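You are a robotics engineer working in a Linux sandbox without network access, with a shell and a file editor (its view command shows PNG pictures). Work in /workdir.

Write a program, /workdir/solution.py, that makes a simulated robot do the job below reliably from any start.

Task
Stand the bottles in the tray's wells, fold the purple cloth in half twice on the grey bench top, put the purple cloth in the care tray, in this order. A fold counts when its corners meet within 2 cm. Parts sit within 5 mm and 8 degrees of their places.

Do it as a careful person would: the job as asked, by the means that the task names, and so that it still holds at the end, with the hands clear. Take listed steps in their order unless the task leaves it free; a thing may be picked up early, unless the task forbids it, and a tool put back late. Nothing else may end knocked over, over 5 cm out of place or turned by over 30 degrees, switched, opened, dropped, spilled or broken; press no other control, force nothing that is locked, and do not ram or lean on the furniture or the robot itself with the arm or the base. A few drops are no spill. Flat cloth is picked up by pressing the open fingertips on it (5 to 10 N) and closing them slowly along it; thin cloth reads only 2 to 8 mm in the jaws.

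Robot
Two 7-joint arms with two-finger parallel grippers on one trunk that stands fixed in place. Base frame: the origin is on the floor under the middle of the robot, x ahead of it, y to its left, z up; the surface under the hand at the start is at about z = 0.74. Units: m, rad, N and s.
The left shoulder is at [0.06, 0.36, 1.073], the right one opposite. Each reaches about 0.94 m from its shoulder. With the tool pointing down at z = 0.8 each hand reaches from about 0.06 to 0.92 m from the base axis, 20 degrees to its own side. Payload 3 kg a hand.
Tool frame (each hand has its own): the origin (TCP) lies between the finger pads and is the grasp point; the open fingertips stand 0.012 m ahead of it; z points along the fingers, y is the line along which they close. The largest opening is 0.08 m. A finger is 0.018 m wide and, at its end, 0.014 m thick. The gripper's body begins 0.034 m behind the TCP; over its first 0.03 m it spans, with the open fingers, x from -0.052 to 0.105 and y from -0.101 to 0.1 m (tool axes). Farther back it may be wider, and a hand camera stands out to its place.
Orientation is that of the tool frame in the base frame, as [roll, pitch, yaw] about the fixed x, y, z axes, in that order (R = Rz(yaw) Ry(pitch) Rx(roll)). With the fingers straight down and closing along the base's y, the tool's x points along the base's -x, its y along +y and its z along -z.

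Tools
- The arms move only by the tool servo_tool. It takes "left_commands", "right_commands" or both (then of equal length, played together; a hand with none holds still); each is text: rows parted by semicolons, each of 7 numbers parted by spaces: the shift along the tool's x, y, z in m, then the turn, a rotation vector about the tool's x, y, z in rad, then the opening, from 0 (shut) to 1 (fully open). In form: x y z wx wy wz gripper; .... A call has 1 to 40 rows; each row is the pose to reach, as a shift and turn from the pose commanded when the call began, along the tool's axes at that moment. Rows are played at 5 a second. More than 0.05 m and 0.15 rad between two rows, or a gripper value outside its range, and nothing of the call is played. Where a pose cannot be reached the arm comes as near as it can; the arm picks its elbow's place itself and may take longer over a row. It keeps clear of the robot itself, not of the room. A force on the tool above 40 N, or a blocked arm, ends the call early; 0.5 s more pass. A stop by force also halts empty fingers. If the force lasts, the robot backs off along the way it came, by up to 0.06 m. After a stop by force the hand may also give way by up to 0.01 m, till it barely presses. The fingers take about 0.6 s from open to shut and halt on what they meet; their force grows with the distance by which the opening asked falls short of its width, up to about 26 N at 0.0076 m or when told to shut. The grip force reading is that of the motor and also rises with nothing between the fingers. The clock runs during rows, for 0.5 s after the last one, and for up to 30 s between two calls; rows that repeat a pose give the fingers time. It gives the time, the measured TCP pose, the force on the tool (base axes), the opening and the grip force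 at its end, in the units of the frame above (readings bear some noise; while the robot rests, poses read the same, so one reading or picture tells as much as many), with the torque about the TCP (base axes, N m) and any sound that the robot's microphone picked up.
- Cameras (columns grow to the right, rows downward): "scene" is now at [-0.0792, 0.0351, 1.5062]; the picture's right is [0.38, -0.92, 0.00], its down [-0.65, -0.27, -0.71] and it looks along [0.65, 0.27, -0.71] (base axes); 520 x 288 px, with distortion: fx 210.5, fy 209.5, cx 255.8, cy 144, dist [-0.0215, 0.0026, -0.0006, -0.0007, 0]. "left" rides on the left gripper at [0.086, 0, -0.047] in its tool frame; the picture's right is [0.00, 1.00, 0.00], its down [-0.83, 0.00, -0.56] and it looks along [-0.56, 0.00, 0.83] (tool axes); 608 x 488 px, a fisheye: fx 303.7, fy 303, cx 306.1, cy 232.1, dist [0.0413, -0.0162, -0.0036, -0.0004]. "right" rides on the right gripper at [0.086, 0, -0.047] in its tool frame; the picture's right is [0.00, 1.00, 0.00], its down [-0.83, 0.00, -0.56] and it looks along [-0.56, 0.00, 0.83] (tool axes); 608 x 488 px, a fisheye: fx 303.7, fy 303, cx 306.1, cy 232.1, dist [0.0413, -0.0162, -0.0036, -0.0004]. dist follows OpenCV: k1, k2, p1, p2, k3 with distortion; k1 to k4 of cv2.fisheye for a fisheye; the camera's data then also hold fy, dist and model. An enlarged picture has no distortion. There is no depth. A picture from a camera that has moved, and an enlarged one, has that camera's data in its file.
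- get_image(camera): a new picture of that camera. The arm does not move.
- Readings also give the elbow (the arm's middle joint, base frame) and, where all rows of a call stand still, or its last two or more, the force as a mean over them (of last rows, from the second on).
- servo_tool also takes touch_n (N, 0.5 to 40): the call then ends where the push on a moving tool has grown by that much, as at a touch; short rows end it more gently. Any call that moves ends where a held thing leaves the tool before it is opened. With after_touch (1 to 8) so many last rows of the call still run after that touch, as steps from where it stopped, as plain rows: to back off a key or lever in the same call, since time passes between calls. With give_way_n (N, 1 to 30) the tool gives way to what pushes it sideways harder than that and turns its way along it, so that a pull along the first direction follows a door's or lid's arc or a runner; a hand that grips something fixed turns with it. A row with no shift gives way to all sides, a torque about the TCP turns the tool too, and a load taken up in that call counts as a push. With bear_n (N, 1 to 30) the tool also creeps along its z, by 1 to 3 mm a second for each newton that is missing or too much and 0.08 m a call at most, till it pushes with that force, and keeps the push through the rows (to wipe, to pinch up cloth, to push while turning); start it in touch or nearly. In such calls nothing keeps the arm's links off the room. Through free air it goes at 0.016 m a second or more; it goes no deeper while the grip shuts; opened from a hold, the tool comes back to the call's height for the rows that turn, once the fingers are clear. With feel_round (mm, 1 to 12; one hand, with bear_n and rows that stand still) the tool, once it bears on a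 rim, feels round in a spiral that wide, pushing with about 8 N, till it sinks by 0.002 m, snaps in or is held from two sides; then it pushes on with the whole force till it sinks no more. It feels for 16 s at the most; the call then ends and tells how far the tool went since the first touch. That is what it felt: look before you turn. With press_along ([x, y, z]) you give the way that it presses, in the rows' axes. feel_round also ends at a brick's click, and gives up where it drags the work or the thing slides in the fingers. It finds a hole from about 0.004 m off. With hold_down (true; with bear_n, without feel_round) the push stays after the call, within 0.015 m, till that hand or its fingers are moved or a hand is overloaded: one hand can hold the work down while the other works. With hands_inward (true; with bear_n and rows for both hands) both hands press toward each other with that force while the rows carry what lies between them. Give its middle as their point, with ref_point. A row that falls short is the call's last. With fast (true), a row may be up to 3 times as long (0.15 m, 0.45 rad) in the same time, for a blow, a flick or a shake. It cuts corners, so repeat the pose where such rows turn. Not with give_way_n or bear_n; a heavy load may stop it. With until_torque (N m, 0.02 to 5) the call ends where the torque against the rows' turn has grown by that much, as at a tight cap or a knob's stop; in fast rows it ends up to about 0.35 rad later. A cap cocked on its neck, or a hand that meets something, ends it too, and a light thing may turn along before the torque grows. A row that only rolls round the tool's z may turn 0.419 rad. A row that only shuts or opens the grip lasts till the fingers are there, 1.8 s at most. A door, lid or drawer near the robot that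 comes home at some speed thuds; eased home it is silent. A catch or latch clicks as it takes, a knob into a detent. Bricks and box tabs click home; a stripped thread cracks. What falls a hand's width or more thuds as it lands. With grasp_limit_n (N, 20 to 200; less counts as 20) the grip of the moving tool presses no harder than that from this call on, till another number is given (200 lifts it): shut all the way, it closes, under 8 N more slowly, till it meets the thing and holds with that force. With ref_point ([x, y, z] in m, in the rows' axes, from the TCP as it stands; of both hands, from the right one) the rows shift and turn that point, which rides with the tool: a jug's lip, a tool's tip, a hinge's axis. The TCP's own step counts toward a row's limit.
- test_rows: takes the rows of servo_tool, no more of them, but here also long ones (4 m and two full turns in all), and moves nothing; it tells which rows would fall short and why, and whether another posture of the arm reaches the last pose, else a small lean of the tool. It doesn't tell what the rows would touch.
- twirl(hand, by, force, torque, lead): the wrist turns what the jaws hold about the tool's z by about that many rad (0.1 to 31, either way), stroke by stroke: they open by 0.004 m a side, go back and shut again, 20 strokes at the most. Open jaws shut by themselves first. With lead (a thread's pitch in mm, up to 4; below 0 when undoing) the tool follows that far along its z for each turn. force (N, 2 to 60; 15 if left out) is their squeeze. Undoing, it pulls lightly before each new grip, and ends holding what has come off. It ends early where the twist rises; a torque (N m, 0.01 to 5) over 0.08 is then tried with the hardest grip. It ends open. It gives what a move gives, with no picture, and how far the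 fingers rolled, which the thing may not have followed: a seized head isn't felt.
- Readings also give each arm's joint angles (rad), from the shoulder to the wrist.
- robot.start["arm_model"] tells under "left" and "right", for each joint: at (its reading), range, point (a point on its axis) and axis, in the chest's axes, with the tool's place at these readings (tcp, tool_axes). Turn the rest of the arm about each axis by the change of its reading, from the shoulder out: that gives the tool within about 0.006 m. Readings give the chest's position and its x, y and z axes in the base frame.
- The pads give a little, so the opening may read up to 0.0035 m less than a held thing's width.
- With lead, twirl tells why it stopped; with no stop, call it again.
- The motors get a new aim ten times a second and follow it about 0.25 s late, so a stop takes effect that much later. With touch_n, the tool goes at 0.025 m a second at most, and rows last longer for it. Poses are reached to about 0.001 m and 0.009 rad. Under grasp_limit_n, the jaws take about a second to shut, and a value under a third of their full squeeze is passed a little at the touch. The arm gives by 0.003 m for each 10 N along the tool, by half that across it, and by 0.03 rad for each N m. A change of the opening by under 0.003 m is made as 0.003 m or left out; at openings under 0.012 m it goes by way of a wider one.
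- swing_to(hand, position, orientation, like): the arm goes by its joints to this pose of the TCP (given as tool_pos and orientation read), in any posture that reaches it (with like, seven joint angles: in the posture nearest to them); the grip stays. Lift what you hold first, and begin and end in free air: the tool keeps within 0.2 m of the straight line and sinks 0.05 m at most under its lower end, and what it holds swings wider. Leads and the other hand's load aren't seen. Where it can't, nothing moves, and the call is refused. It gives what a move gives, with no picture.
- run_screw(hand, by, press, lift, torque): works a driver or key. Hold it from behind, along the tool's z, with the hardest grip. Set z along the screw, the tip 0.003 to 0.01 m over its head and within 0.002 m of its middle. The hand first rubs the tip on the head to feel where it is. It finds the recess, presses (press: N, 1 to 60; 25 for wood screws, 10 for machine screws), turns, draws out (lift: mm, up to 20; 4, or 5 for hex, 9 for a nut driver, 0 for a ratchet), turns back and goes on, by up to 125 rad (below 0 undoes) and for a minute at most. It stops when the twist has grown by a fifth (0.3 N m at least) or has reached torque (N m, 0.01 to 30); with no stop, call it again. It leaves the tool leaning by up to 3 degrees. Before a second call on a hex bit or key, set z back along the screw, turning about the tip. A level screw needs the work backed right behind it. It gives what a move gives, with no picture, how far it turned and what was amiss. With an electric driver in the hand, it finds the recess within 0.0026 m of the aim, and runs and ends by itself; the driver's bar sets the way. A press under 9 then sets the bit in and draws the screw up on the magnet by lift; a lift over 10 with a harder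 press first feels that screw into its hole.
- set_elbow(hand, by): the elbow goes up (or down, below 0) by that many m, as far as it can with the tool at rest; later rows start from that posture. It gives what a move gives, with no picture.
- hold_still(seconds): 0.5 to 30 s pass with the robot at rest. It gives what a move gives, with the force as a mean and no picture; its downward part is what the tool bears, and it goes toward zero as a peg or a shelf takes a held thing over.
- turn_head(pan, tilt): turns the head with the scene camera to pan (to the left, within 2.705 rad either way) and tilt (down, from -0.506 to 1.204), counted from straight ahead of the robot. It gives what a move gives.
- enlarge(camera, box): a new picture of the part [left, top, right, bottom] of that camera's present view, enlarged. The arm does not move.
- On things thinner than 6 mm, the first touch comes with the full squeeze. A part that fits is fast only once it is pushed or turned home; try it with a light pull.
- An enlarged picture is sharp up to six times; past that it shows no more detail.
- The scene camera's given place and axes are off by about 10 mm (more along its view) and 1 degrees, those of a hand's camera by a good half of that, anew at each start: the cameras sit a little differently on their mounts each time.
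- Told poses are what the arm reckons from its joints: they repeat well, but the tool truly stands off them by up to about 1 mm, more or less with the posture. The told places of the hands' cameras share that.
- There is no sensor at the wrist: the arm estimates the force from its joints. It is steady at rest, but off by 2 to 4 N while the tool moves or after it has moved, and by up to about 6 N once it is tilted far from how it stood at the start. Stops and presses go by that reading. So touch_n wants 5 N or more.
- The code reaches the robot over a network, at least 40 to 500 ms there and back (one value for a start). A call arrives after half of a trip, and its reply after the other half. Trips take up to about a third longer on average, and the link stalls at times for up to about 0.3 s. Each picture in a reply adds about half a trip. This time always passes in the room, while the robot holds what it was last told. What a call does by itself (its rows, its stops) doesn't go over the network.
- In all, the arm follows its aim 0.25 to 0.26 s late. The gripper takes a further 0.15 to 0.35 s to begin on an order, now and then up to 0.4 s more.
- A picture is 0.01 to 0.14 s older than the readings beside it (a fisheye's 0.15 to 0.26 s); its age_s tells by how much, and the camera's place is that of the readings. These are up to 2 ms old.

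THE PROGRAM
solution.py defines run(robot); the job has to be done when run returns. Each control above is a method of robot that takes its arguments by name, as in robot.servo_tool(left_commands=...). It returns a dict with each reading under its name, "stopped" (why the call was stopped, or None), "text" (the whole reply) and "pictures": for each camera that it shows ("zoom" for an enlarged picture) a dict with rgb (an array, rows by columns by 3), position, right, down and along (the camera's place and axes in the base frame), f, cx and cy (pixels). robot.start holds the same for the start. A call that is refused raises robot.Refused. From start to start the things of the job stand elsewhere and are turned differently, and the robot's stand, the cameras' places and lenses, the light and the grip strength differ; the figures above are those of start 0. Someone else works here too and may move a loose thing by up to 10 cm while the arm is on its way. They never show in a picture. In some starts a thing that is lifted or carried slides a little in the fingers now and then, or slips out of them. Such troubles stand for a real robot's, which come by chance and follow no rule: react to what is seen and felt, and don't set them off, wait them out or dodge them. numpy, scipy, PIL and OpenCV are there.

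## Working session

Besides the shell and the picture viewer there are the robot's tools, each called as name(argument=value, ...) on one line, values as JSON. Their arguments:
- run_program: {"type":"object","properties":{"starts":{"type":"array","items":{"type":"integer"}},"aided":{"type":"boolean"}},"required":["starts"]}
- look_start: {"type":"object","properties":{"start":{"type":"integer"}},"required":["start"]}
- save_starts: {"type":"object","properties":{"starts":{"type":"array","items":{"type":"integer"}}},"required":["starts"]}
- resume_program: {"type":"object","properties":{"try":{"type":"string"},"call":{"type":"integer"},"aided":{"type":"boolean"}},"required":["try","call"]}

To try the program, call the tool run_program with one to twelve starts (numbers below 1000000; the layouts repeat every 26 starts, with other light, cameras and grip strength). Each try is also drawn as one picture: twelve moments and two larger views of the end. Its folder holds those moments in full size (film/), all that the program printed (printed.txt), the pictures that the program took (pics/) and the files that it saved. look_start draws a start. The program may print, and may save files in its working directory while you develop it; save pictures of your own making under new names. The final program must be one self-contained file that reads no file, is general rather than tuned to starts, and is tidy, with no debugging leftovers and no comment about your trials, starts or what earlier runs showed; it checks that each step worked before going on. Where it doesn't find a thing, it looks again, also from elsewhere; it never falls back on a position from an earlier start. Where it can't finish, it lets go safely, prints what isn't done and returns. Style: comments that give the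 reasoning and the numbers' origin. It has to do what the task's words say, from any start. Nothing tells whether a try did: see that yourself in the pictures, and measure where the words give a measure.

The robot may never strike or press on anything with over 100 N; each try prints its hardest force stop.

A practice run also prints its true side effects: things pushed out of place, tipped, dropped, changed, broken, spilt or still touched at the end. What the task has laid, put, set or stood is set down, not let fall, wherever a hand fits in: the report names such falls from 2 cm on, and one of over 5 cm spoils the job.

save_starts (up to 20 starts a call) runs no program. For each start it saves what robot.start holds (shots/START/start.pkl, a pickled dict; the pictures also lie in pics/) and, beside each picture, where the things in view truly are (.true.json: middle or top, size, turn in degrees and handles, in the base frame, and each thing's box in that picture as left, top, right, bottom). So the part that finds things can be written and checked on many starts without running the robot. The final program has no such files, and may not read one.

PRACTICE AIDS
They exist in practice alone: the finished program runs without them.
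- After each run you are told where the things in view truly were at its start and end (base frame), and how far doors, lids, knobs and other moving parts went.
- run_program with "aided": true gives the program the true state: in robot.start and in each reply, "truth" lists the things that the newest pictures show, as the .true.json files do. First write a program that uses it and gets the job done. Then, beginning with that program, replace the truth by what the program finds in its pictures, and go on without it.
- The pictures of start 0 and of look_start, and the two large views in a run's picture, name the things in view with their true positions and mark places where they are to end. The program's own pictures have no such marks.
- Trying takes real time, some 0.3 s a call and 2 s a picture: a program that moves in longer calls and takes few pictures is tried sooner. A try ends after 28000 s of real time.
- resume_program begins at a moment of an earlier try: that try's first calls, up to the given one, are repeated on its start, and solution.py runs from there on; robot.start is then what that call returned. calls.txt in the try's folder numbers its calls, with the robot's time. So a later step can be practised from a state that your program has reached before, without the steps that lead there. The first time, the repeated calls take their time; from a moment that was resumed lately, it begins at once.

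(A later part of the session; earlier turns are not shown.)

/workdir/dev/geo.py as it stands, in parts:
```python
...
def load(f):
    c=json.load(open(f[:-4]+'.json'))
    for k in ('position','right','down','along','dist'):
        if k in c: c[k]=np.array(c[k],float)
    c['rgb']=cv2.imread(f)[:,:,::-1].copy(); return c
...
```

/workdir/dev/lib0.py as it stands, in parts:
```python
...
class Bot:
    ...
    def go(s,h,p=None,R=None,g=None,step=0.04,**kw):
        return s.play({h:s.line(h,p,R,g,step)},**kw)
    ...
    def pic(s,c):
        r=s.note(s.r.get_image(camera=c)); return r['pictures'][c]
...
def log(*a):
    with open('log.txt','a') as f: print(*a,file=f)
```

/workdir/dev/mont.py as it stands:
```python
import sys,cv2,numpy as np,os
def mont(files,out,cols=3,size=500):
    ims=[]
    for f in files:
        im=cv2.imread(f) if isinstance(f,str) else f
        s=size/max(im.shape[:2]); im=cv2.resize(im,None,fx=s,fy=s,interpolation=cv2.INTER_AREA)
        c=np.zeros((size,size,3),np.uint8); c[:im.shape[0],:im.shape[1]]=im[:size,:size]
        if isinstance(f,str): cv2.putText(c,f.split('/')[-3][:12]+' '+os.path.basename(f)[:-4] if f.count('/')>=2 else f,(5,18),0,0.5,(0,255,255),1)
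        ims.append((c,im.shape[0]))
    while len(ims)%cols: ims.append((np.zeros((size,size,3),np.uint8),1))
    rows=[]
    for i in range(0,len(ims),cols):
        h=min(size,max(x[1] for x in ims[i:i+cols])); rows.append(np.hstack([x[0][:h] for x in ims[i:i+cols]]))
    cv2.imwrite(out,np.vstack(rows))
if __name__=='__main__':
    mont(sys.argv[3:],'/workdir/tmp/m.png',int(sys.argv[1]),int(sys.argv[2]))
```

```bash
mkdir -p /workdir/src; cd /workdir/src; cat > p0_core.py <<'E'
"""Stand three bottles in the tray's wells, fold the cloth twice, lay it in the tray.

All lengths are in metres and all places in the base frame. A hand's pose is the array
[x, y, z, yaw, lean, roll]; with the three angles at zero the fingers point straight down
and the camera sits on the side of the robot.
"""
from collections import namedtuple
from functools import cached_property

import cv2
import numpy as np
from scipy import ndimage
from scipy.optimize import least_squares
from scipy.spatial.transform import Rotation

HANDS = ("left", "right")
SIDE = {"left": 1.0, "right": -1.0}
UP = np.array([0.0, 0.0, 1.0])

# From the robot's description.
BENCH_Z = 0.74
SHOULDER = {hand: np.array([0.06, 0.36 * SIDE[hand], 1.073]) for hand in HANDS}
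FINGERTIP = 0.012                       # the tips stand this far ahead of the TCP
FULL_OPENING = 0.08
CAMERA_AT = np.array([0.086, 0.0, -0.047])
CAMERA_TILT = 0.597                     # a hand's camera looks this far across its fingers
ROW_SHIFT, ROW_TURN = 0.048, 0.14       # just under what one row may do

# Where an idle hand waits: in front of its shoulder, over everything on the bench.
PARK = {hand: np.array([0.42, 0.45 * SIDE[hand], 1.10, 0, 0, 0]) for hand in HANDS}


class Setback(Exception):
    """A step did not work out; the caller looks again and has another go."""


# ------------------------------------------------------------------------------ geometry

def unit(v):
    v = np.asarray(v, float)
    return v / (np.linalg.norm(v, axis=-1, keepdims=True) + 1e-12)


def length(v):
    return np.linalg.norm(v, axis=-1)


def heading(angle):
    return np.stack([np.cos(angle), np.sin(angle)], -1)


def bearing(v):
    return np.arctan2(v[..., 1], v[..., 0])


def wrap(angle, period=2 * np.pi):
    return (angle + period / 2) % period - period / 2


def across(v):
    """A level vector turned a quarter to the left."""
    return np.stack([-v[..., 1], v[..., 0]], -1)


def at_height(xy, z):
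    xy = np.asarray(xy, float)[..., :2]
    return np.concatenate([xy, np.broadcast_to(z, xy.shape[:-1])[..., None]], -1)


def pose_at(xy, z, yaw=0.0, lean=0.0):
    return np.array([xy[0], xy[1], z, yaw, lean, 0.0])


def shifted(pose, by):
    return pose + np.r_[by, np.zeros(6 - len(by))]


def raised(pose, z):
    return shifted(pose, [0, 0, z - pose[2]])


def tool_axes(pose):
    """The tool's axes as columns. A positive lean points the fingers away from the camera."""
    turn = Rotation.from_euler("ZYX", [pose[3], -pose[4], pose[5]])
    return turn.as_matrix() * [-1, 1, -1]


def reach_left(hand, pose):
    """How much reach the arm has to spare at this pose; below zero it is out of reach.

    From the arm model: the last joint's axis is met 0.207 behind the TCP, the wrist lies
    0.088 beside that and can get 0.719 from the shoulder, of which 0.70 is used. The last
    joint turns 2.08 rad inward and 3.65 outward; the elbow's swing takes up some 0.4.
    """
    along = tool_axes(pose)[:, 2]
    out = pose[:3] - 0.207 * along - SHOULDER[hand]
    wrist = out - 0.088 * unit(out - (out @ along) * along)
    inward = SIDE[hand] * (pose[3] - bearing(out))
    return min(0.70 - length(wrist), 0.2 * (1.65 - inward), 0.2 * (inward + 3.3))


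def pose_to_view(point, distance, yaw, lean):
    """The pose whose camera has a point in the clear part of its view, above the fingers."""
    pose = pose_at([0, 0], 0, yaw, lean)
    axes = tool_axes(pose)
    sight = axes @ [-np.sin(CAMERA_TILT - 0.2), 0, np.cos(CAMERA_TILT - 0.2)]
    return shifted(pose, point - distance * sight - axes @ CAMERA_AT)


class Grid:
    """A level raster of the base frame: rows run along x, columns along y."""

    def __init__(self, low, high, cell):
        self.low, self.cell = np.array(low, float), cell
        self.xy = np.stack(np.meshgrid(*(np.arange(a, b, cell) for a, b in zip(low, high)),
                                       indexing="ij"), -1)

    def place(self, index):
        return self.low + np.asarray(index) * self.cell

    def read(self, values, xy):
        index = np.moveaxis((np.asarray(xy) - self.low) / self.cell, -1, 0)
        flat = ndimage.map_coordinates(values.astype(np.float32), index.reshape(2, -1), order=1)
        return flat.reshape(index.shape[1:])


# All of the bench that a hand can get to.
WORKSPACE = Grid((0.24, -0.50), (1.02, 0.86), 0.004)


# ------------------------------------------------------------------------------ pictures

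class Picture:
    """A picture with its lens, and with the camera's pose as corrected for its mount."""

    def __init__(self, data, camera, mount, grey):
        self.data, self.camera, self.grey = data, camera, grey
        self.layers = {}
        told = np.stack([data["right"], data["down"], data["along"]], 1)
        self.position = data["position"] + told @ mount[:3]
        self.axes = told @ Rotation.from_rotvec(mount[3:]).as_matrix()
        self.size = np.array(data["rgb"].shape[1::-1])

    def remounted(self, mount):
        twin = Picture(self.data, self.camera, mount, self.grey)
        twin.layers = self.layers
        return twin

    def project(self, points):
        x, y, z = np.moveaxis((points - self.position) @ self.axes, -1, 0)
        lens, k = self.data, self.data.get("dist")
        if lens.get("model") == "fisheye":
            r = np.hypot(x, y) + 1e-12
            t = np.arctan2(r, z)
            scale = t * (1 + k[0] * t**2 + k[1] * t**4 + k[2] * t**6 + k[3] * t**8) / r
        else:
            z = np.maximum(z, 1e-3)
            r2 = np.minimum((x * x + y * y) / z**2, 4.0)
            scale = (1 + k[0] * r2 + k[1] * r2**2) / z if k is not None else 1 / z
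        return np.stack([lens["cx"] + lens["f"] * scale * x,
                         lens["cy"] + lens.get("fy", lens["f"]) * scale * y], -1)

    def sees(self, points):
        """Whether points fall in the frame, clear of the hand's own fingers and the dark rim."""
        pixels = self.project(points)
        inside = ((pixels > 2) & (pixels < self.size - 3)).all(-1)
        if self.camera in HANDS:
            x, y, z = np.moveaxis(unit((points - self.position) @ self.axes), -1, 0)
            inside &= (y < 0.24) & (z > 0.50)
        return inside

    def pixel_size(self, point):
        return length(point - self.position) / self.data["f"]

    def layer(self, name):
        """One measure of colour for every pixel, with the bench top as neutral and as 1."""
        if not self.layers:
            smooth = cv2.GaussianBlur(self.data["rgb"].astype(np.float32), (0, 0), 0.8)
            r, g, b = np.moveaxis((smooth + 4) / self.grey.astype(np.float32), -1, 0)
            red, blue = np.log(r / g), np.log(b / g)
            light = (r + g + b) / 3
            self.layers.update(red=red, blue=blue, light=light, dark=-light, unblue=-b,
                               warm=red - blue, tint=np.hypot(red, blue))
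        return self.layers[name]

    def read(self, name, pixels):
        return ndimage.map_coordinates(self.layer(name), [pixels[..., 1], pixels[..., 0]],
                                       order=1, mode="nearest")


def bench_grey(data):
    """The bench top's colour to this camera: the median of the neutral pixels that fall on it."""
    plain = Picture(data, None, np.zeros(6), None)
    points = at_height(Grid((0.45, -0.45), (0.90, 0.50), 0.01).xy, BENCH_Z)
    u, v = plain.project(points)[plain.sees(points)].astype(int).T
    colours = data["rgb"][v, u] + 4.0
    tint = np.ptp(np.log(colours), axis=1)
    return np.median(colours[tint <= np.percentile(tint, 60)], axis=0)


def ramp(value, low, high):
    """0 at low, 1 at high and straight between them: a soft threshold."""
    return np.clip((value - low) / (high - low), 0, 1)


# A stretch of a model's outline: its points, a step outward from each of them, and the layer
# that falls off in that direction.
Edge = namedtuple("Edge", "points outward layer")


def trace(picture, edge, reach):
    """Where, within reach of a modelled edge, the picture has it: pixels, normals, found."""
    pixels = picture.project(edge.points)
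    normals = across(unit(np.gradient(pixels, axis=0)))
    outward = picture.project(edge.points + 0.002 * edge.outward) - pixels
    normals *= np.sign((outward * normals).sum(1))[:, None]
    span = max(2.5, reach / picture.pixel_size(edge.points.mean(0)))
    steps = np.arange(-span, span, 0.2)
    values = picture.read(edge.layer, pixels[:, None] + steps[:, None] * normals[:, None])
    fall = -ndimage.gaussian_filter1d(values, 4, axis=1, order=1, mode="nearest") / 0.2
    best = fall.argmax(1)
    # Grain gives slopes of about 0.01 a pixel; a real edge is several times steeper.
    found = (fall.max(1) > 0.03) & (best > 2) & (best < len(steps) - 3) & picture.sees(edge.points)
    return pixels + steps[best, None] * normals, normals, found


def fit_edges(model, guess, spread, reaches):
    """Fit a model's numbers to the edges in pictures, searching ever more narrowly.

    model(numbers) gives (picture, edge) pairs; spread says how far each number may plausibly
    lie from its guess. Returns the numbers and the share of the visible outline that lies
    within 0.7 mm of an edge, which tells a true fit from a false one.
    """
    guess = np.array(guess, float)
    numbers = guess
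    for reach in reaches:
        traced = [trace(picture, edge, reach) for picture, edge in model(numbers)]

        def misfit(trial):
            rows = [((picture.project(edge.points) - pixels) * normals).sum(1)[found]
                    * picture.pixel_size(edge.points[0])
                    for (picture, edge), (pixels, normals, found) in zip(model(trial), traced)]
            return np.concatenate(rows + [0.0003 * (trial - guess) / spread])

        result = least_squares(misfit, numbers, loss="cauchy", f_scale=reach / 5,
                               x_scale=spread, max_nfev=15, gtol=None)
        numbers = result.x
    visible = sum(picture.sees(edge.points).sum() for picture, edge in model(numbers))
    return numbers, (np.abs(result.fun[:-len(guess)]) < 0.0007).sum() / max(visible, 20)


# ------------------------------------------------------------------------------ the robot

class Rig:
    """The robot's controls in terms of absolute poses and corrected pictures."""

    def __init__(self, robot):
        self.robot = robot
        self.readings = robot.start
        self.aim = {hand: np.zeros(6) for hand in HANDS}
        self.aim = {hand: self.pose(hand) for hand in HANDS}
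        self.opening = {hand: FULL_OPENING if self.width(hand) > 0.03 else 0.0 for hand in HANDS}
        self.mount = {camera: np.zeros(6) for camera in (*HANDS, "scene")}
        self.lens, self.grey = {}, {}

    def pose(self, hand):
        axes = Rotation.from_euler("xyz", self.readings[hand + "_orientation"]).as_matrix()
        yaw, pitch, roll = Rotation.from_matrix(axes * [-1, 1, -1]).as_euler("ZYX")
        yaw = self.aim[hand][3] + wrap(yaw - self.aim[hand][3])
        return np.r_[self.readings[hand + "_tool_pos"], yaw, -pitch, roll]

    def width(self, hand):
        return self.readings[hand + "_width"]

    def rows(self, hand, track):
        start, axes = self.aim[hand], tool_axes(self.aim[hand])
        rows = [[*(pose[:3] - start[:3]) @ axes,
                 *Rotation.from_matrix(axes.T @ tool_axes(pose)).as_rotvec(),
                 opening / FULL_OPENING] for pose, opening in track]
        return "; ".join(" ".join(f"{value:.5f}" for value in row) for row in rows)

    def play(self, tracks, **options):
        """Play a list of (pose, opening) for each hand. Returns why it stopped, or None."""
        for first in range(0, len(next(iter(tracks.values()))), 40):
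            part = {hand: track[first:first + 40] for hand, track in tracks.items()}
            self.readings = self.robot.servo_tool(
                **{hand + "_commands": self.rows(hand, track) for hand, track in part.items()},
                **options)
            stopped = self.readings["stopped"]
            for hand, track in part.items():
                self.aim[hand], self.opening[hand] = track[-1]
                measured = self.pose(hand)
                off = measured - self.aim[hand]
                # Rows count from the commanded pose, which a stop or a press leaves elsewhere.
                if length(off[3:]) > 0.016 or "measured one" in (stopped or ""):
                    self.aim[hand] = measured
                elif length(off[:3]) > 0.003 or stopped or "bear_n" in options:
                    self.aim[hand] = np.r_[measured[:3], self.aim[hand][3:]]
            if stopped:
                return stopped
        return None

    def legs(self, routes, speed):
        """Rows along each hand's poses in turn, with the hands in step and every leg eased."""
        tracks = {hand: [] for hand in routes}
        at = dict(self.aim)
        for goals in zip(*routes.values()):
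            ways = {hand: goal - at[hand] for hand, goal in zip(routes, goals)}
            rows = max(max(length(way[:3]) / min(speed / 5, ROW_SHIFT), length(way[3:]) / ROW_TURN)
                       for way in ways.values())
            count = int(np.ceil(1.3 * rows + 1e-9))
            for u in np.arange(1, count + 1) / count:
                eased = u - 0.25 * np.sin(2 * np.pi * u) / (2 * np.pi)
                for hand, way in ways.items():
                    tracks[hand].append((at[hand] + eased * way, self.opening[hand]))
            at.update(zip(routes, goals))
        return tracks

    def move_hands(self, routes, speed=0.24):
        """Take hands through free air, and make sure that they got there."""
        # The last row is repeated: a hand's picture is a quarter of a second old.
        tracks = {hand: track + track[-1:] for hand, track in self.legs(routes, speed).items()}
        stopped = self.play(tracks)
        if stopped:
            raise Setback(stopped)
        for hand, route in routes.items():
            if length((self.pose(hand) - route[-1])[:3]) > 0.008:
                raise Setback(f"the {hand} hand fell short of its pose")

    def move(self, hand, *poses, speed=0.24):
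        self.move_hands({hand: poses}, speed)

    def travel(self, hand, pose, height):
        """Rise to a safe height, cross over and come down on a pose."""
        start = self.aim[hand]
        self.move(hand, raised(start, max(start[2], height)),
                  raised(pose, max(pose[2], height)), pose)

    def settle(self, hand, pose):
        """Come onto a pose more closely than one move does, by making up what is missing."""
        for _ in range(3):
            off = pose - self.pose(hand)
            if length(off[:2]) < 0.0004 and length(off[3:]) < 0.006:
                break
            self.move(hand, self.aim[hand] + off, speed=0.08)

    def touch_down(self, hand, z, force=6.0):
        """Go straight down to z at the most. Returns whether something was met."""
        tracks = self.legs({hand: [raised(self.aim[hand], z)]}, speed=0.05)
        return bool(self.play(tracks, touch_n=force))

    def grip(self, openings):
        self.play({hand: [(self.aim[hand], opening)] * 2 for hand, opening in openings.items()})

    def park(self, *hands):
        routes = {hand: [raised(self.aim[hand], max(self.aim[hand][2], 1.0)), PARK[hand]]
                  for hand in hands if length(self.aim[hand] - PARK[hand]) > 0.01}
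        if routes:
            self.move_hands(routes)

    def look(self, camera):
        data = self.robot.get_image(camera=camera)["pictures"][camera]
        self.lens[camera] = data
        if camera not in self.grey:
            self.grey[camera] = bench_grey(data)
        return Picture(data, camera, self.mount[camera], self.grey[camera])

    def look_closely(self, hand, points):
        """An enlarged picture from a hand's camera that takes in the given points."""
        if hand not in self.lens:
            self.look(hand)
        pose = self.pose(hand)
        axes = tool_axes(pose)
        sin, cos = np.sin(CAMERA_TILT), np.cos(CAMERA_TILT)
        now = dict(self.lens[hand], position=pose[:3] + axes @ CAMERA_AT, right=axes[:, 1],
                   down=axes @ [-cos, 0, -sin], along=axes @ [-sin, 0, cos])
        whole = Picture(now, hand, self.mount[hand], None)
        pixels = whole.project(np.reshape(points, (-1, 3)))
        low = np.clip(pixels.min(0), 0, whole.size - 60)
        high = np.clip(pixels.max(0), low + 60, whole.size)
        reply = self.robot.enlarge(camera=hand, box=[int(v) for v in (*low, *high)])
        return Picture(reply["pictures"]["zoom"], hand, self.mount[hand], self.grey[hand])


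def cube(middle, half):
    """The corners of a box, to say what a picture should take in."""
    signs = np.array([[x, y, z] for x in (-1, 1) for y in (-1, 1) for z in (-1, 1)])
    return middle + signs * half


E
sed -i '/^from functools/d' p0_core.py
cat > p1_things.py <<'E'
# ------------------------------------------------------------------------------ the tray

# Measured in rectified close-ups. In the tray's own frame x runs along the row of wells,
# from the widest to the narrowest, and y from the compartment to the wells.
TRAY_HALF = np.array([0.110, 0.138])
TRAY_RIM_Z = BENCH_Z + 0.030
TRAY_FLOOR_Z = BENCH_Z + 0.005
COMPARTMENT = np.array([0.0, -0.028])   # its middle; inside it is 0.21 square
WELL_PLAY = 0.0015                      # each well's radius exceeds its bottle's by this


class Bottle(namedtuple("Bottle", "name radius height hue well")):
    """A kind of bottle. The hue is the bearing of its colour in the (red, blue) layers."""

    CAP_RADIUS, CAP_HEIGHT = 0.010, 0.016
    LABEL_FROM = 0.0305

    @property
    def label_to(self):
        """Where the label's white ends; its top seventh is a dark band."""
        return self.LABEL_FROM + 0.86 * (self.height - 0.035 - self.LABEL_FROM)

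    @property
    def shoulder(self):
        return self.height - 0.032

    @property
    def grip_height(self):
        """With the TCP here the pads cover the cap and the tips stay off the shoulder."""
        return self.height - 0.007


# Tallest first, so that the hand's body passes over those that still stand about.
BOTTLES = (Bottle("polish bottle", 0.0200, 0.110, np.radians(-56), (-0.068, 0.110)),
           Bottle("cleaner bottle", 0.0165, 0.098, np.radians(-143), (0.004, 0.110)),
           Bottle("oil bottle", 0.0130, 0.086, np.radians(-81), (0.072, 0.110)))


def on_tray(tray, xy):
    """Places of the tray's frame in the base frame; a tray is [x, y, yaw]."""
    xy = np.asarray(xy, float)
    return tray[:2] + xy[..., :1] * heading(tray[2]) + xy[..., 1:] * across(heading(tray[2]))


def tray_edges(tray, picture, layer="unblue", wells=True):
    """The tray's outline as the picture should show it, and the far rims of its wells."""
    edges = []
    for out in np.array([[1, 0], [-1, 0], [0, 1], [0, -1]]):
        local = (out + np.linspace(-0.92, 0.92, 24)[:, None] * across(out)) * TRAY_HALF
        normal = on_tray(tray, out) - tray[:2]
        # A side that faces the camera shows its foot, any other its rim. The compartment's
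        # walls are rounded off at both, by about a millimetre.
        rounded = local[:, 1] < 0.082
        if (picture.position[:2] - on_tray(tray, out * TRAY_HALF)) @ normal > 0:
            z, inset = BENCH_Z, 0.0005 + 0.0008 * rounded
        else:
            z, inset = TRAY_RIM_Z - 0.0015 * rounded, 0.0002 + 0 * rounded
        edges.append(Edge(at_height(on_tray(tray, local - inset[:, None] * out), z),
                          at_height(normal, 0), layer))
    for bottle in BOTTLES if wells else ():
        middle = on_tray(tray, bottle.well)
        ring = heading(bearing(middle - picture.position[:2]) + np.linspace(-1.2, 1.2, 14))
        edges.append(Edge(at_height(middle + (bottle.radius + WELL_PLAY) * ring, TRAY_RIM_Z),
                          at_height(-ring, 0), "light"))
    return edges


def tray_box(tray):
    corners = on_tray(tray, cube(np.zeros(3), 1)[:, :2] * (TRAY_HALF + 0.03))
    return at_height(corners, np.tile([BENCH_Z, TRAY_RIM_Z], 4))


def spot_tray(pictures):
    """The tray's rough place: a rectangle of its size with wood inside and none around it."""
    points = at_height(WORKSPACE.xy, TRAY_RIM_Z - 0.01)
    votes, views = 0, 0
    for picture in pictures:
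        pixels, seen = picture.project(points), picture.sees(points)
        # The wood's red reads 0.22 to 0.35, that of the brown floor 0.13 at the most.
        wood = (ramp(picture.read("red", pixels), 0.12, 0.22)
                * ramp(picture.read("blue", pixels), -0.05, -0.20))
        votes, views = votes + seen * (2 * wood - 1), views + seen
    votes = (votes / np.maximum(views, 1)).astype(np.float32)
    offsets = Grid((-0.22, -0.22), (0.222, 0.222), WORKSPACE.cell).xy
    best = (0.0, None)
    for yaw in np.arange(0, np.pi, np.radians(3)):
        beyond = (np.abs(offsets @ np.stack([heading(yaw), across(heading(yaw))], 1))
                  - TRAY_HALF).max(-1)
        inside, around = beyond < 0, (beyond >= 0) & (beyond < 0.025)
        template = (inside / inside.sum() - around / around.sum()).astype(np.float32) / 2
        score = cv2.filter2D(votes, -1, template, borderType=cv2.BORDER_CONSTANT)
        if score.max() > best[0]:
            peak = np.unravel_index(score.argmax(), score.shape)
            best = (score.max(), np.r_[WORKSPACE.place(peak), yaw])
    return best[1] if best[0] > 0.4 else None


def facing_wells(tray, picture):
    """The outline fits both ways round; take the way in which the wells' dark mouths fit too."""
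    def contrast(trial):
        ring = heading(np.linspace(0, 2 * np.pi, 24, endpoint=False))
        total = 0.0
        for bottle in BOTTLES:
            inner, outer = (np.log(picture.read("light", picture.project(at_height(
                on_tray(trial, bottle.well) + (bottle.radius + margin) * ring, TRAY_RIM_Z))))
                for margin in (-0.003, 0.005))
            total += np.abs(outer - inner).mean()
        return total
    return max((tray, tray + [0, 0, np.pi]), key=contrast)


def fit_tray(tray, picture, reach=0.012):
    spread = [0.02, 0.02, 0.1]
    if reach > 0.004:
        tray, _ = fit_edges(lambda t: [(picture, e) for e in tray_edges(t, picture, "warm", False)],
                            tray, spread, (reach, 0.005))
    return fit_edges(lambda t: [(picture, e) for e in tray_edges(t, picture)],
                     tray, spread, (0.003, 0.0015))


def fit_mounts(tray, pictures):
    """The tray's place together with how both hands' cameras truly sit on their mounts.

    The tray keeps still while the cameras turn and shift, so only the true mounts make its
    outline fit in all pictures at once.
    """
    def model(numbers, **how):
        mounts = dict(zip(HANDS, numbers[3:].reshape(2, 6)))
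        true = [picture.remounted(mounts[picture.camera]) for picture in pictures]
        return [(p, edge) for p in true for edge in tray_edges(numbers[:3], p, **how)]

    spread = np.r_[0.02, 0.02, 0.1, np.tile([0.005] * 3 + [0.01] * 3, 2)]
    numbers, _ = fit_edges(lambda n: model(n, layer="warm", wells=False),
                           np.r_[tray, np.zeros(12)], spread, (0.018, 0.007))
    first = pictures[0].remounted(numbers[3:9])
    numbers[:3] = facing_wells(numbers[:3], first)
    numbers, share = fit_edges(model, numbers, spread, (0.003, 0.0015))
    return numbers[:3], dict(zip(HANDS, numbers[3:].reshape(2, 6))), share


# ------------------------------------------------------------------------------ the bottles

def bottle_likeness(picture, bottle, feet, axis):
    """From 0 to 1: coloured body, pale label, coloured shoulder and black cap, each in place."""
    sight = picture.position - feet
    facing = unit(sight - (sight * axis).sum(-1, keepdims=True) * axis)

    def part(radius, height):
        pixels = picture.project(feet + radius * facing + height * axis)
        return [picture.read(name, pixels) for name in ("red", "blue", "light")]

    def coloured(red, blue, _):
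        off_hue = np.abs(wrap(np.arctan2(blue, red) - bottle.hue))
        return ramp(np.hypot(red, blue), 0.2, 0.5) * ramp(off_hue, 0.32, 0.15)

    body = coloured(*part(bottle.radius, bottle.LABEL_FROM / 2))
    shoulder = coloured(*part((bottle.radius + 0.008) / 2, bottle.shoulder + 0.005))
    red, blue, light = part(bottle.radius, (bottle.LABEL_FROM + bottle.label_to) / 2)
    label = ramp(np.hypot(red, blue), 0.55, 0.3) * ramp(light, 0.35, 0.55)
    red, blue, light = part(0.003, bottle.height - 0.004)
    cap = ramp(np.hypot(red, blue), 0.4, 0.2) * ramp(light, 0.7, 0.45)
    seen = picture.sees(feet) & picture.sees(feet + bottle.height * axis)
    return seen * cap * shoulder * (0.2 + 0.8 * body) * (0.3 + 0.7 * label)


def spot_bottle(pictures, bottle):
    """The rough place of a bottle that stands on the bench, or None."""
    feet = at_height(WORKSPACE.xy, BENCH_Z)
    # The cameras' errors part the pictures' peaks by a cell or two, so each is widened.
    scores = [ndimage.gaussian_filter(ndimage.maximum_filter(
        bottle_likeness(picture, bottle, feet, UP), 3), 1.0) for picture in pictures]
    total = np.sum(scores, axis=0)
    peak = np.unravel_index(total.argmax(), total.shape)
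    return WORKSPACE.place(peak) if total[peak] > 0.35 else None


def bottle_edges(picture, bottle, foot, axis, held=False):
    """A bottle's outline and the label's two rims. In the hand, the fingers hide the cap."""
    sight = picture.position - foot
    sight = sight - (sight @ axis) * axis
    facing, distance = unit(sight), length(sight)
    sideways = np.cross(axis, facing)

    def around(angles):
        return np.cos(angles)[:, None] * facing + np.sin(angles)[:, None] * sideways

    def arc(radius, height, outward, layer, behind=0.0):
        ring = around(behind + np.linspace(-1.1, 1.1, 16))
        return Edge(foot + radius * ring + height * axis, outward * axis, layer)

    def flanks(radius, low, high, layer):
        tangent = np.arccos(min(radius / distance, 1.0))
        heights = np.linspace(low, high, 10)[:, None]
        return [Edge(foot + radius * out + heights * axis, out, layer)
                for out in around(np.array([-tangent, tangent]))]

    edges = [arc(bottle.radius, bottle.LABEL_FROM, 1, "unblue"),
             arc(bottle.radius, bottle.label_to, 1, "light")]
    if held:
        return edges + flanks(bottle.radius, bottle.LABEL_FROM + 0.001, bottle.label_to, "light")
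    top = bottle.height
    return (edges + [arc(bottle.CAP_RADIUS - 0.0003, top, 1, "dark", np.pi)]
            + flanks(bottle.radius, 0.004, bottle.LABEL_FROM - 0.002, "unblue")
            + flanks(bottle.CAP_RADIUS, top - 0.012, top - 0.002, "dark"))


def fit_bottle(picture, bottle, xy, floor=BENCH_Z):
    """A standing bottle's exact place, and how well it fits there."""
    def model(place):
        foot = at_height(place, floor)
        return [(picture, edge) for edge in bottle_edges(picture, bottle, foot, UP)]
    return fit_edges(model, xy, [0.02, 0.02], (0.007, 0.003, 0.0015))


def fit_held_bottle(picture, bottle, foot, axis):
    """A held bottle's foot and axis, starting from where the grip should have left them."""
    def posed(numbers):
        tilted = unit(axis + at_height(numbers[3:], 0))
        return foot + numbers[:3] + bottle.grip_height * (axis - tilted), tilted

    def model(numbers):
        return [(picture, edge) for edge in bottle_edges(picture, bottle, *posed(numbers), True)]

    numbers, share = fit_edges(model, np.zeros(5), [0.002, 0.002, 0.002, 0.02, 0.02],
                               (0.006, 0.003, 0.0012))
    return *posed(numbers), share


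# ------------------------------------------------------------------------------ the bench

def clear_bench(pictures):
    """For each cell of the workspace, how far the bare bench top stretches around it.

    Bare top is neutral in colour and smooth; shadows are too soft to count as edges. A cell
    is bare if any picture shows it so, since tall things hide other cells in each. The
    floor is cut off by the bench's edge, so only the largest patch is kept.
    """
    points = at_height(WORKSPACE.xy, BENCH_Z)
    bare = False
    for picture in pictures:
        pixels = picture.project(points)
        light = picture.read("light", pixels)
        slope = ndimage.gaussian_gradient_magnitude(np.log(light), 0.7)
        rough = (picture.read("tint", pixels) > 0.16) | (slope > 0.05) | (light < 0.5)
        bare = bare | (picture.sees(points) & ~ndimage.binary_dilation(rough))
    return bare


E
cd ../dev; cat > load.py <<'E'
import glob,json,pickle,time,sys,os
src=''.join(open(f).read() for f in sorted(glob.glob('/workdir/src/p[0-8]*.py')))
exec(src)
np.set_printoptions(suppress=True,linewidth=200,precision=4)
def loadpic(f,camera,mount=np.zeros(6),grey=None):
    c=json.load(open(f[:-4]+'.json'))
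    for k in ('position','right','down','along','dist'):
        if k in c: c[k]=np.array(c[k],float)
    c['rgb']=cv2.imread(f)[:,:,::-1].copy()
    return Picture(c,camera,mount,bench_grey(c) if grey is None else grey)
def draw(pic,edges,im=None):
    im=pic.data['rgb'][...,::-1].copy() if im is None else im
    for e in edges:
        for u in pic.project(e.points): cv2.circle(im,(int(round(u[0]*8)),int(round(u[1]*8))),8,(0,255,0),-1,cv2.LINE_AA,3)
    return im
from mont import mont
E
cat > t1.py <<'E'
from load import *
for s in range(32):
    st=pickle.load(open(f'../shots/{s}/start.pkl','rb')); T={}
    for cn in ('scene','left','right'): T.update({t['name']:t for t in json.load(open(f'../shots/{s}/pics/000_{cn}.true.json'))['things']})
    P=[Picture(st['pictures'][c],c,np.zeros(6),bench_grey(st['pictures'][c])) for c in HANDS]
    t0=time.time(); t=spot_tray(P); tt=T['care tray']; o=f'{s} '
    o+='tray '+(str(None) if t is None else f"{np.round((t[:2]-tt['centre'][:2])*1000)} {wrap(np.degrees(t[2])-tt['yaw'],180):.0f}")
    for b in BOTTLES:
        p=spot_bottle(P,b); o+=f" {b.name[:3]} "+(str(None) if p is None else str(np.round((p-T[b.name]['centre'][:2])*1000)))
    print(o,'%.1f'%(time.time()-t0))
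for run in sorted(glob.glob('../runs/006_*')):
    T=pickle.load(open(run+'/truth.pkl','rb')); tt=T['care tray']
    V=pickle.load(open(run+'/views.pkl','rb')); G={}
    for h,p,z in V: G.setdefault(h,bench_grey(p))
    t0=time.time(); t=spot_tray([Picture(V[0][1],'left',np.zeros(6),G['left'])])
    t,m,sh=fit_mounts(t,[Picture(z,h,np.zeros(6),G[h]) for h,p,z in V])
    print(run,np.round((t[:2]-tt['centre'][:2])*1000,1),round(wrap(np.degrees(t[2])-tt['yaw']),1),np.round(m['left']*1000,1),np.round(m['right']*1000,1),round(sh,2),round(time.time()-t0,1),G)
    for h,p,z in V[5:]:
      P=Picture(p,h,m[h],G[h]); o=''
      for b in BOTTLES:
        q=spot_bottle([P],b)
        if q is not None: q,sh=fit_bottle(P,b,q); o+=f"   {np.round((q-T[b.name]['centre'][:2])*1000,1)} {sh:.2f}"
      print(o)
E
python3 t1.py
```

```text
0 tray [-2. -5.] -2 pol [-6. -3.] cle [-3. -5.] oil [-4. -1.] 0.8
1 tray [3. 0.] -1 pol None cle [-5. 15.] oil [4. 3.] 0.8
2 tray [-5. -9.] -2 pol None cle [-5.  2.] oil [-3.  2.] 0.7
3 tray [-6. -5.] 0 pol None cle [-2.  6.] oil [-4.  5.] 0.7
4 tray [-6.  0.] -1 pol [-13.  -1.] cle [ 4. -7.] oil [ 1. -4.] 0.7
5 tray [-3. -6.] -2 pol None cle [ 2. -2.] oil [ 3. -3.] 0.6
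6 tray [-4.  2.] 0 pol [ 3. -8.] cle [  4. -12.] oil [-10.  -3.] 0.6
7 tray [-1. -1.] -1 pol None cle [1. 3.] oil [-8. -4.] 0.6
8 tray [-9.  6.] 1 pol None cle [0. 0.] oil [-2. -3.] 0.6
9 tray [-2.  5.] 1 pol [0. 2.] cle None oil [1. 2.] 0.6
10 tray [-2. 16.] -1 pol [ 2. -2.] cle [-6. -0.] oil None 0.6
11 tray [ 3. -2.] 0 pol [-2. -4.] cle None oil [-5.  4.] 0.7
12 tray [1. 5.] 1 pol [-3. 25.] cle [5. 4.] oil [3. 6.] 0.7
13 tray [-10.   9.] -1 pol [ -2. 603.] cle None oil None 0.7
14 tray [0. 8.] -2 pol [5. 2.] cle None oil [6. 5.] 0.6
15 tray [8. 0.] 1 pol None cle None oil [1. 1.] 0.7
16 tray [ 5. -7.] 1 pol None cle [1. 8.] oil [-236. -412.] 0.7
17 tray [-19.  15.] 2 pol None cle None oil [4. 6.] 0.7
18 tray [-3. -1.] 2 pol [2. 3.] cle None oil [-1. -9.] 0.7
19 tray [-3.  3.] 0 pol None cle None oil [-4. -3.] 0.7
20 tray [-2.  6.] 2 pol [-1.  2.] cle [4. 3.] oil [7. 0.] 0.7
21 tray [-13.  -6.] -2 pol None cle [-12. -10.] oil None 0.8
22 tray [-0.  8.] -1 pol None cle None oil [1. 5.] 0.8
23 tray [ 2. -6.] 0 pol None cle None oil None 0.8
24 tray [-4.  0.] 0 pol None cle [-1.  5.] oil [-1.  5.] 0.6
25 tray [-12.  10.] 1 pol [ 112. -260.] cle [-1. -3.] oil None 0.7
26 tray [14. -5.] -2 pol [-2. -7.] cle [-3. -5.] oil [-4. -9.] 0.7
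27 tray [-1.  4.] -1 pol [  73. -226.] cle [ 3. -1.] oil [0. 3.] 0.8
28 tray [3. 4.] -2 pol None cle [-1. -2.] oil [-7.  2.] 0.7
29 tray [-10.  -9.] -3 pol [-4. -8.] cle [-6. -2.] oil [-8. -3.] 0.7
30 tray [-2.  0.] -4 pol [-9. -4.] cle None oil [ 1. -3.] 0.7
31 tray [5. 2.] -2 pol None cle [-10.   2.] oil [-9.  1.] 0.8
../runs/006_start12 [-0.9 -1.7] 2.0 [-2.6 -1.3 -6.8 -8.1 -9.   5.5] [ -0.2  -4.3   4.8  -0.7   6.5 -10.1] 0.91 4.3 {'left': array([124., 118., 106.]), 'right': array([139., 132., 118.])}
   [-4.   0.7] 0.53
   [-0.8 -0. ] 0.51
   [ 0.4 -3. ] 0.61
../runs/006_start17 [ 0.2 -1.9] 1.8 [-4.  -3.   5.3  2.4 -0.1  6.3] [ 0.8  3.1  4.1  2.6 -0.2 -4.4] 0.88 3.9 {'left': array([112., 106.,  97.]), 'right': array([114., 106.,  96.])}
   [ 3.6 -0.7] 0.65


../runs/006_start5 [-1.4 -1. ] 0.2 [ 0.6 -2.7 -4.5 -9.1  5.6 -3.3] [  2.    1.8   6.    3.1  14.3 -13.9] 0.85 4.5 {'left': array([122., 118., 107.]), 'right': array([85., 81., 72.])}

   [ 1.2 -0.9] 0.76   [ 1.  -0.6] 0.66
   [ 0.5 -5.2] 0.79   [ 1.1 -4.8] 0.73
../runs/006_start9 [-1.5 -1.6] 2.5 [  4.1   1.2  -2.5  -2.3 -11.7  -6.3] [-7.   0.1 -2.3 18.6 14.   2.8] 0.63 4.6 {'left': array([116., 110.,  99.]), 'right': array([93., 90., 81.])}

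   [0.1 0.8] 0.56
   [ 0.2 -3.7] 0.45
```

```bash
cd /workdir/dev; cat > t2.py <<'E'
from load import *
ims=[];S={}
for s in range(32):
    st=pickle.load(open(f'../shots/{s}/start.pkl','rb')); T={}
    for cn in ('scene','left','right'): T.update({t['name']:t for t in json.load(open(f'../shots/{s}/pics/000_{cn}.true.json'))['things']})
    for c in HANDS:
      P=Picture(st['pictures'][c],c,np.zeros(6),bench_grey(st['pictures'][c]))
      for b in BOTTLES:
        xy=np.array(T[b.name]['centre'][:2]); f=at_height(xy,BENCH_Z)
        if not(P.sees(f) and P.sees(f+b.height*UP)): continue
        q,sh=fit_bottle(P,b,xy)
        if sh<0.5: continue
        f=at_height(q,BENCH_Z); sight=P.position-f; fa=unit(sight*[1,1,0])
        def part(r,h):
            u=P.project((f+r*fa+h*UP)[None]); R,B,L=[P.read(n,u)[0] for n in ('red','blue','light')]; return [np.hypot(R,B),wrap(np.arctan2(B,R)-b.hue),L]
        for k,v in dict(body=part(b.radius,.015),sh=part((b.radius+.008)/2,b.shoulder+.005),label=part(b.radius,(b.LABEL_FROM+b.label_to)/2),cap=part(.003,b.height-.004),capside=part(.01,b.height-.008)).items(): S.setdefault(b.name[:3]+k,[]).append(v)
np.set_printoptions(precision=2)
for k,v in S.items(): print(k.ljust(14),len(v),*np.percentile(v,[0,10,50,90,100],axis=0).T)
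E
python3 t2.py
```

```text
clebody        24 [0.11 0.21 0.62 0.79 0.93] [-0.01  0.01  0.06  0.14  0.3 ] [0.24 0.25 0.32 0.57 0.65]
clesh          24 [0.91 1.07 1.11 1.15 1.18] [-0.07 -0.05 -0.02  0.    0.05] [0.35 0.38 0.44 0.49 0.51]
clelabel       24 [0.05 0.08 0.11 0.14 0.15] [0.7  1.3  1.37 1.52 1.6 ] [0.65 0.77 0.94 1.09 1.15]
clecap         24 [0.01 0.01 0.04 0.07 0.08] [-2.67  1.42  1.9   2.71  3.09] [0.25 0.27 0.34 0.42 0.75]
clecapside     24 [0.02 0.03 0.08 0.12 0.18] [-2.73  0.15  1.26  2.63  3.11] [0.17 0.18 0.21 0.27 0.35]
oilbody        21 [0.04 0.4  0.82 1.06 1.12] [-0.01  0.01  0.04  0.19  0.36] [0.23 0.36 0.44 0.56 0.68]
oilsh          21 [1.27 1.36 1.46 1.56 1.58] [-0.04 -0.03 -0.01  0.    0.01] [0.5  0.57 0.72 0.83 0.88]
oillabel       21 [0.09 0.09 0.11 0.14 0.14] [0.12 0.19 0.29 0.43 0.74] [0.62 0.74 0.94 1.14 1.21]
oilcap         21 [0.   0.01 0.03 0.07 0.09] [-0.85  0.17  0.81  2.01  2.53] [0.21 0.26 0.33 0.4  0.54]
oilcapside     21 [0.02 0.03 0.1  0.32 0.5 ] [-0.09  0.16  0.5   1.32  1.85] [0.17 0.18 0.21 0.24 0.28]
polbody        21 [0.19 0.21 0.45 0.8  0.89] [0.04 0.11 0.28 0.44 0.51] [0.31 0.34 0.46 0.65 0.82]
polsh          21 [0.67 0.76 0.99 1.29 1.39] [-0.14 -0.11 -0.02  0.12  0.15] [0.62 0.66 0.8  0.98 1.  ]
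pollabel       21 [0.06 0.09 0.11 0.14 0.15] [-0.28 -0.26 -0.15 -0.07  0.03] [0.74 0.87 1.   1.09 1.16]
polcap         21 [0.01 0.02 0.03 0.07 0.08] [-0.63 -0.05  0.33  0.69  2.06] [0.25 0.27 0.34 0.45 0.49]
polcapside     21 [0.08 0.09 0.18 0.37 0.52] [-0.16  0.14  0.37  0.67  1.2 ] [0.16 0.19 0.21 0.26 0.39]
```

```bash
cd /workdir/src; python3 - <<'E'
s=open('p1_things.py').read()
a=s.index("    def coloured(red, blue, _):"); b=s.index("def spot_bottle")
s=s[:a]+'''    def coloured(red, blue, tint, tolerance):
        off_hue = np.abs(wrap(np.arctan2(blue, red) - bottle.hue))
        return (ramp(np.hypot(red, blue), tint / 2, tint)
                * ramp(off_hue, tolerance + 0.15, tolerance))

    # The shoulder faces the light and shows the full colour; sheen dulls the body's.
    shoulder = coloured(*part((bottle.radius + 0.008) / 2, bottle.shoulder + 0.005)[:2], 0.9, 0.15)
    body = coloured(*part(bottle.radius, bottle.LABEL_FROM / 2)[:2], 0.35, 0.45)
    red, blue, light = part(bottle.radius, (bottle.LABEL_FROM + bottle.label_to) / 2)
    label = ramp(np.hypot(red, blue), 0.4, 0.2) * ramp(light, 0.4, 0.6)
    red, blue, light = part(0.003, bottle.height - 0.004)
    cap = ramp(np.hypot(red, blue), 0.25, 0.12) * ramp(light, 0.7, 0.45)
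    seen = picture.sees(feet) & picture.sees(feet + bottle.height * axis)
    return seen * cap * shoulder * (0.3 + 0.7 * body) * (0.2 + 0.8 * label)


'''+s[b:]
open('p1_things.py','w').write(s)
E
cd ../dev; cat > t1.py <<'E'
from load import *
for s in range(32):
    st=pickle.load(open(f'../shots/{s}/start.pkl','rb')); T={}
    for cn in ('scene','left','right'): T.update({t['name']:t for t in json.load(open(f'../shots/{s}/pics/000_{cn}.true.json'))['things']})
    P=[Picture(st['pictures'][c],c,np.zeros(6),bench_grey(st['pictures'][c])) for c in HANDS]
    o=f'{s} '
    for b in BOTTLES:
        feet=at_height(WORKSPACE.xy,BENCH_Z); xy=np.array(T[b.name]['centre'][:2]); near=length(WORKSPACE.xy-xy)<0.035
        o+=f' {b.name[:3]}'
        for p in P:
            sc=ndimage.gaussian_filter(ndimage.maximum_filter(bottle_likeness(p,b,feet,UP),3),1.0); f=at_height(xy,BENCH_Z)
            o+=(f" {sc[near].max():.2f}" if p.sees(f) and p.sees(f+UP*b.height) else ' ----')+f"/{sc[~near].max():.2f}"
    print(o)
E
python3 t1.py
```

```text
0  pol 0.99/0.25 1.00/0.12 cle 1.00/0.09 0.99/0.00 oil 0.86/0.10 0.99/0.18
1  pol ----/0.07 0.84/0.17 cle 1.00/0.91 ----/0.01 oil 0.99/0.02 ----/0.06
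2  pol ----/0.08 ----/0.15 cle 1.00/0.03 1.00/0.04 oil 1.00/0.14 0.94/0.06
3  pol ----/0.02 ----/0.05 cle 1.00/0.02 1.00/0.28 oil 1.00/0.00 1.00/0.28
4  pol ----/0.35 ----/0.24 cle 0.06/0.00 0.97/0.00 oil 1.00/0.04 0.93/0.02
5  pol ----/0.17 0.50/0.26 cle 1.00/0.03 0.99/0.00 oil ----/0.01 0.94/0.17
6  pol 1.00/0.08 0.99/0.01 cle 1.00/0.74 ----/0.00 oil 1.00/0.06 ----/0.02
7  pol ----/0.10 0.75/0.04 cle 1.00/0.02 ----/0.07 oil 1.00/0.01 ----/0.26
8  pol ----/0.01 ----/0.04 cle 1.00/0.00 0.26/0.00 oil 0.98/0.00 ----/0.14
9  pol 1.00/0.11 0.56/0.27 cle ----/0.00 ----/0.26 oil 1.00/0.00 0.27/0.08
10  pol 0.99/0.12 1.00/0.15 cle 1.00/0.04 0.28/0.00 oil ----/0.00 ----/0.03
11  pol 0.98/0.74 0.99/0.04 cle ----/0.00 ----/0.28 oil ----/0.00 0.97/0.30
12  pol 0.97/0.86 0.99/0.03 cle ----/0.30 0.96/0.19 oil 1.00/0.30 1.00/0.01
13  pol ----/0.08 0.57/0.25 cle ----/0.00 ----/0.23 oil ----/0.00 0.19/0.25
14  pol 1.00/0.01 ----/0.04 cle ----/0.00 ----/0.00 oil ----/0.00 1.00/0.28
15  pol ----/0.10 0.45/0.21 cle ----/0.00 ----/0.27 oil ----/0.00 0.99/0.02
16  pol ----/0.11 0.51/0.26 cle 1.00/0.02 0.99/0.02 oil ----/0.00 ----/0.28
17  pol ----/0.01 ----/0.00 cle ----/0.00 ----/0.00 oil ----/0.01 1.00/0.01
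18  pol 0.99/0.73 0.97/0.67 cle ----/0.13 ----/0.00 oil 1.00/0.08 ----/0.02
19  pol ----/0.15 ----/0.00 cle ----/0.00 ----/0.00 oil 1.00/0.01 0.99/0.18
20  pol 0.50/0.10 0.69/0.22 cle 1.00/0.02 0.98/0.00 oil ----/0.00 1.00/0.10
21  pol ----/0.12 ----/0.01 cle 1.00/0.02 0.99/0.98 oil ----/0.00 ----/0.01
22  pol ----/0.05 ----/0.09 cle ----/0.00 ----/0.00 oil ----/0.00 1.00/0.00
23  pol ----/0.15 0.94/0.13 cle ----/0.00 0.37/0.00 oil ----/0.00 ----/0.01
24  pol ----/0.03 0.77/0.15 cle 1.00/0.15 ----/0.01 oil 1.00/0.01 ----/0.00
25  pol ----/0.00 0.37/0.30 cle ----/0.00 1.00/0.27 oil ----/0.00 ----/0.28
26  pol 0.99/0.07 0.39/0.06 cle 1.00/0.06 0.53/0.26 oil 1.00/0.02 0.51/0.30
27  pol ----/0.11 0.32/0.29 cle 1.00/0.13 0.99/0.20 oil 0.98/0.00 ----/0.02
28  pol ----/0.02 ----/0.10 cle 1.00/0.03 1.00/0.00 oil ----/0.16 0.91/0.04
29  pol ----/0.03 0.41/0.03 cle 1.00/0.06 1.00/0.00 oil ----/0.03 1.00/0.03
30  pol 0.99/0.45 ----/0.09 cle ----/0.00 0.64/0.27 oil 1.00/0.05 0.23/0.14
31  pol ----/0.12 0.95/0.09 cle 1.00/0.02 ----/0.00 oil ----/0.00 1.00/0.09
```

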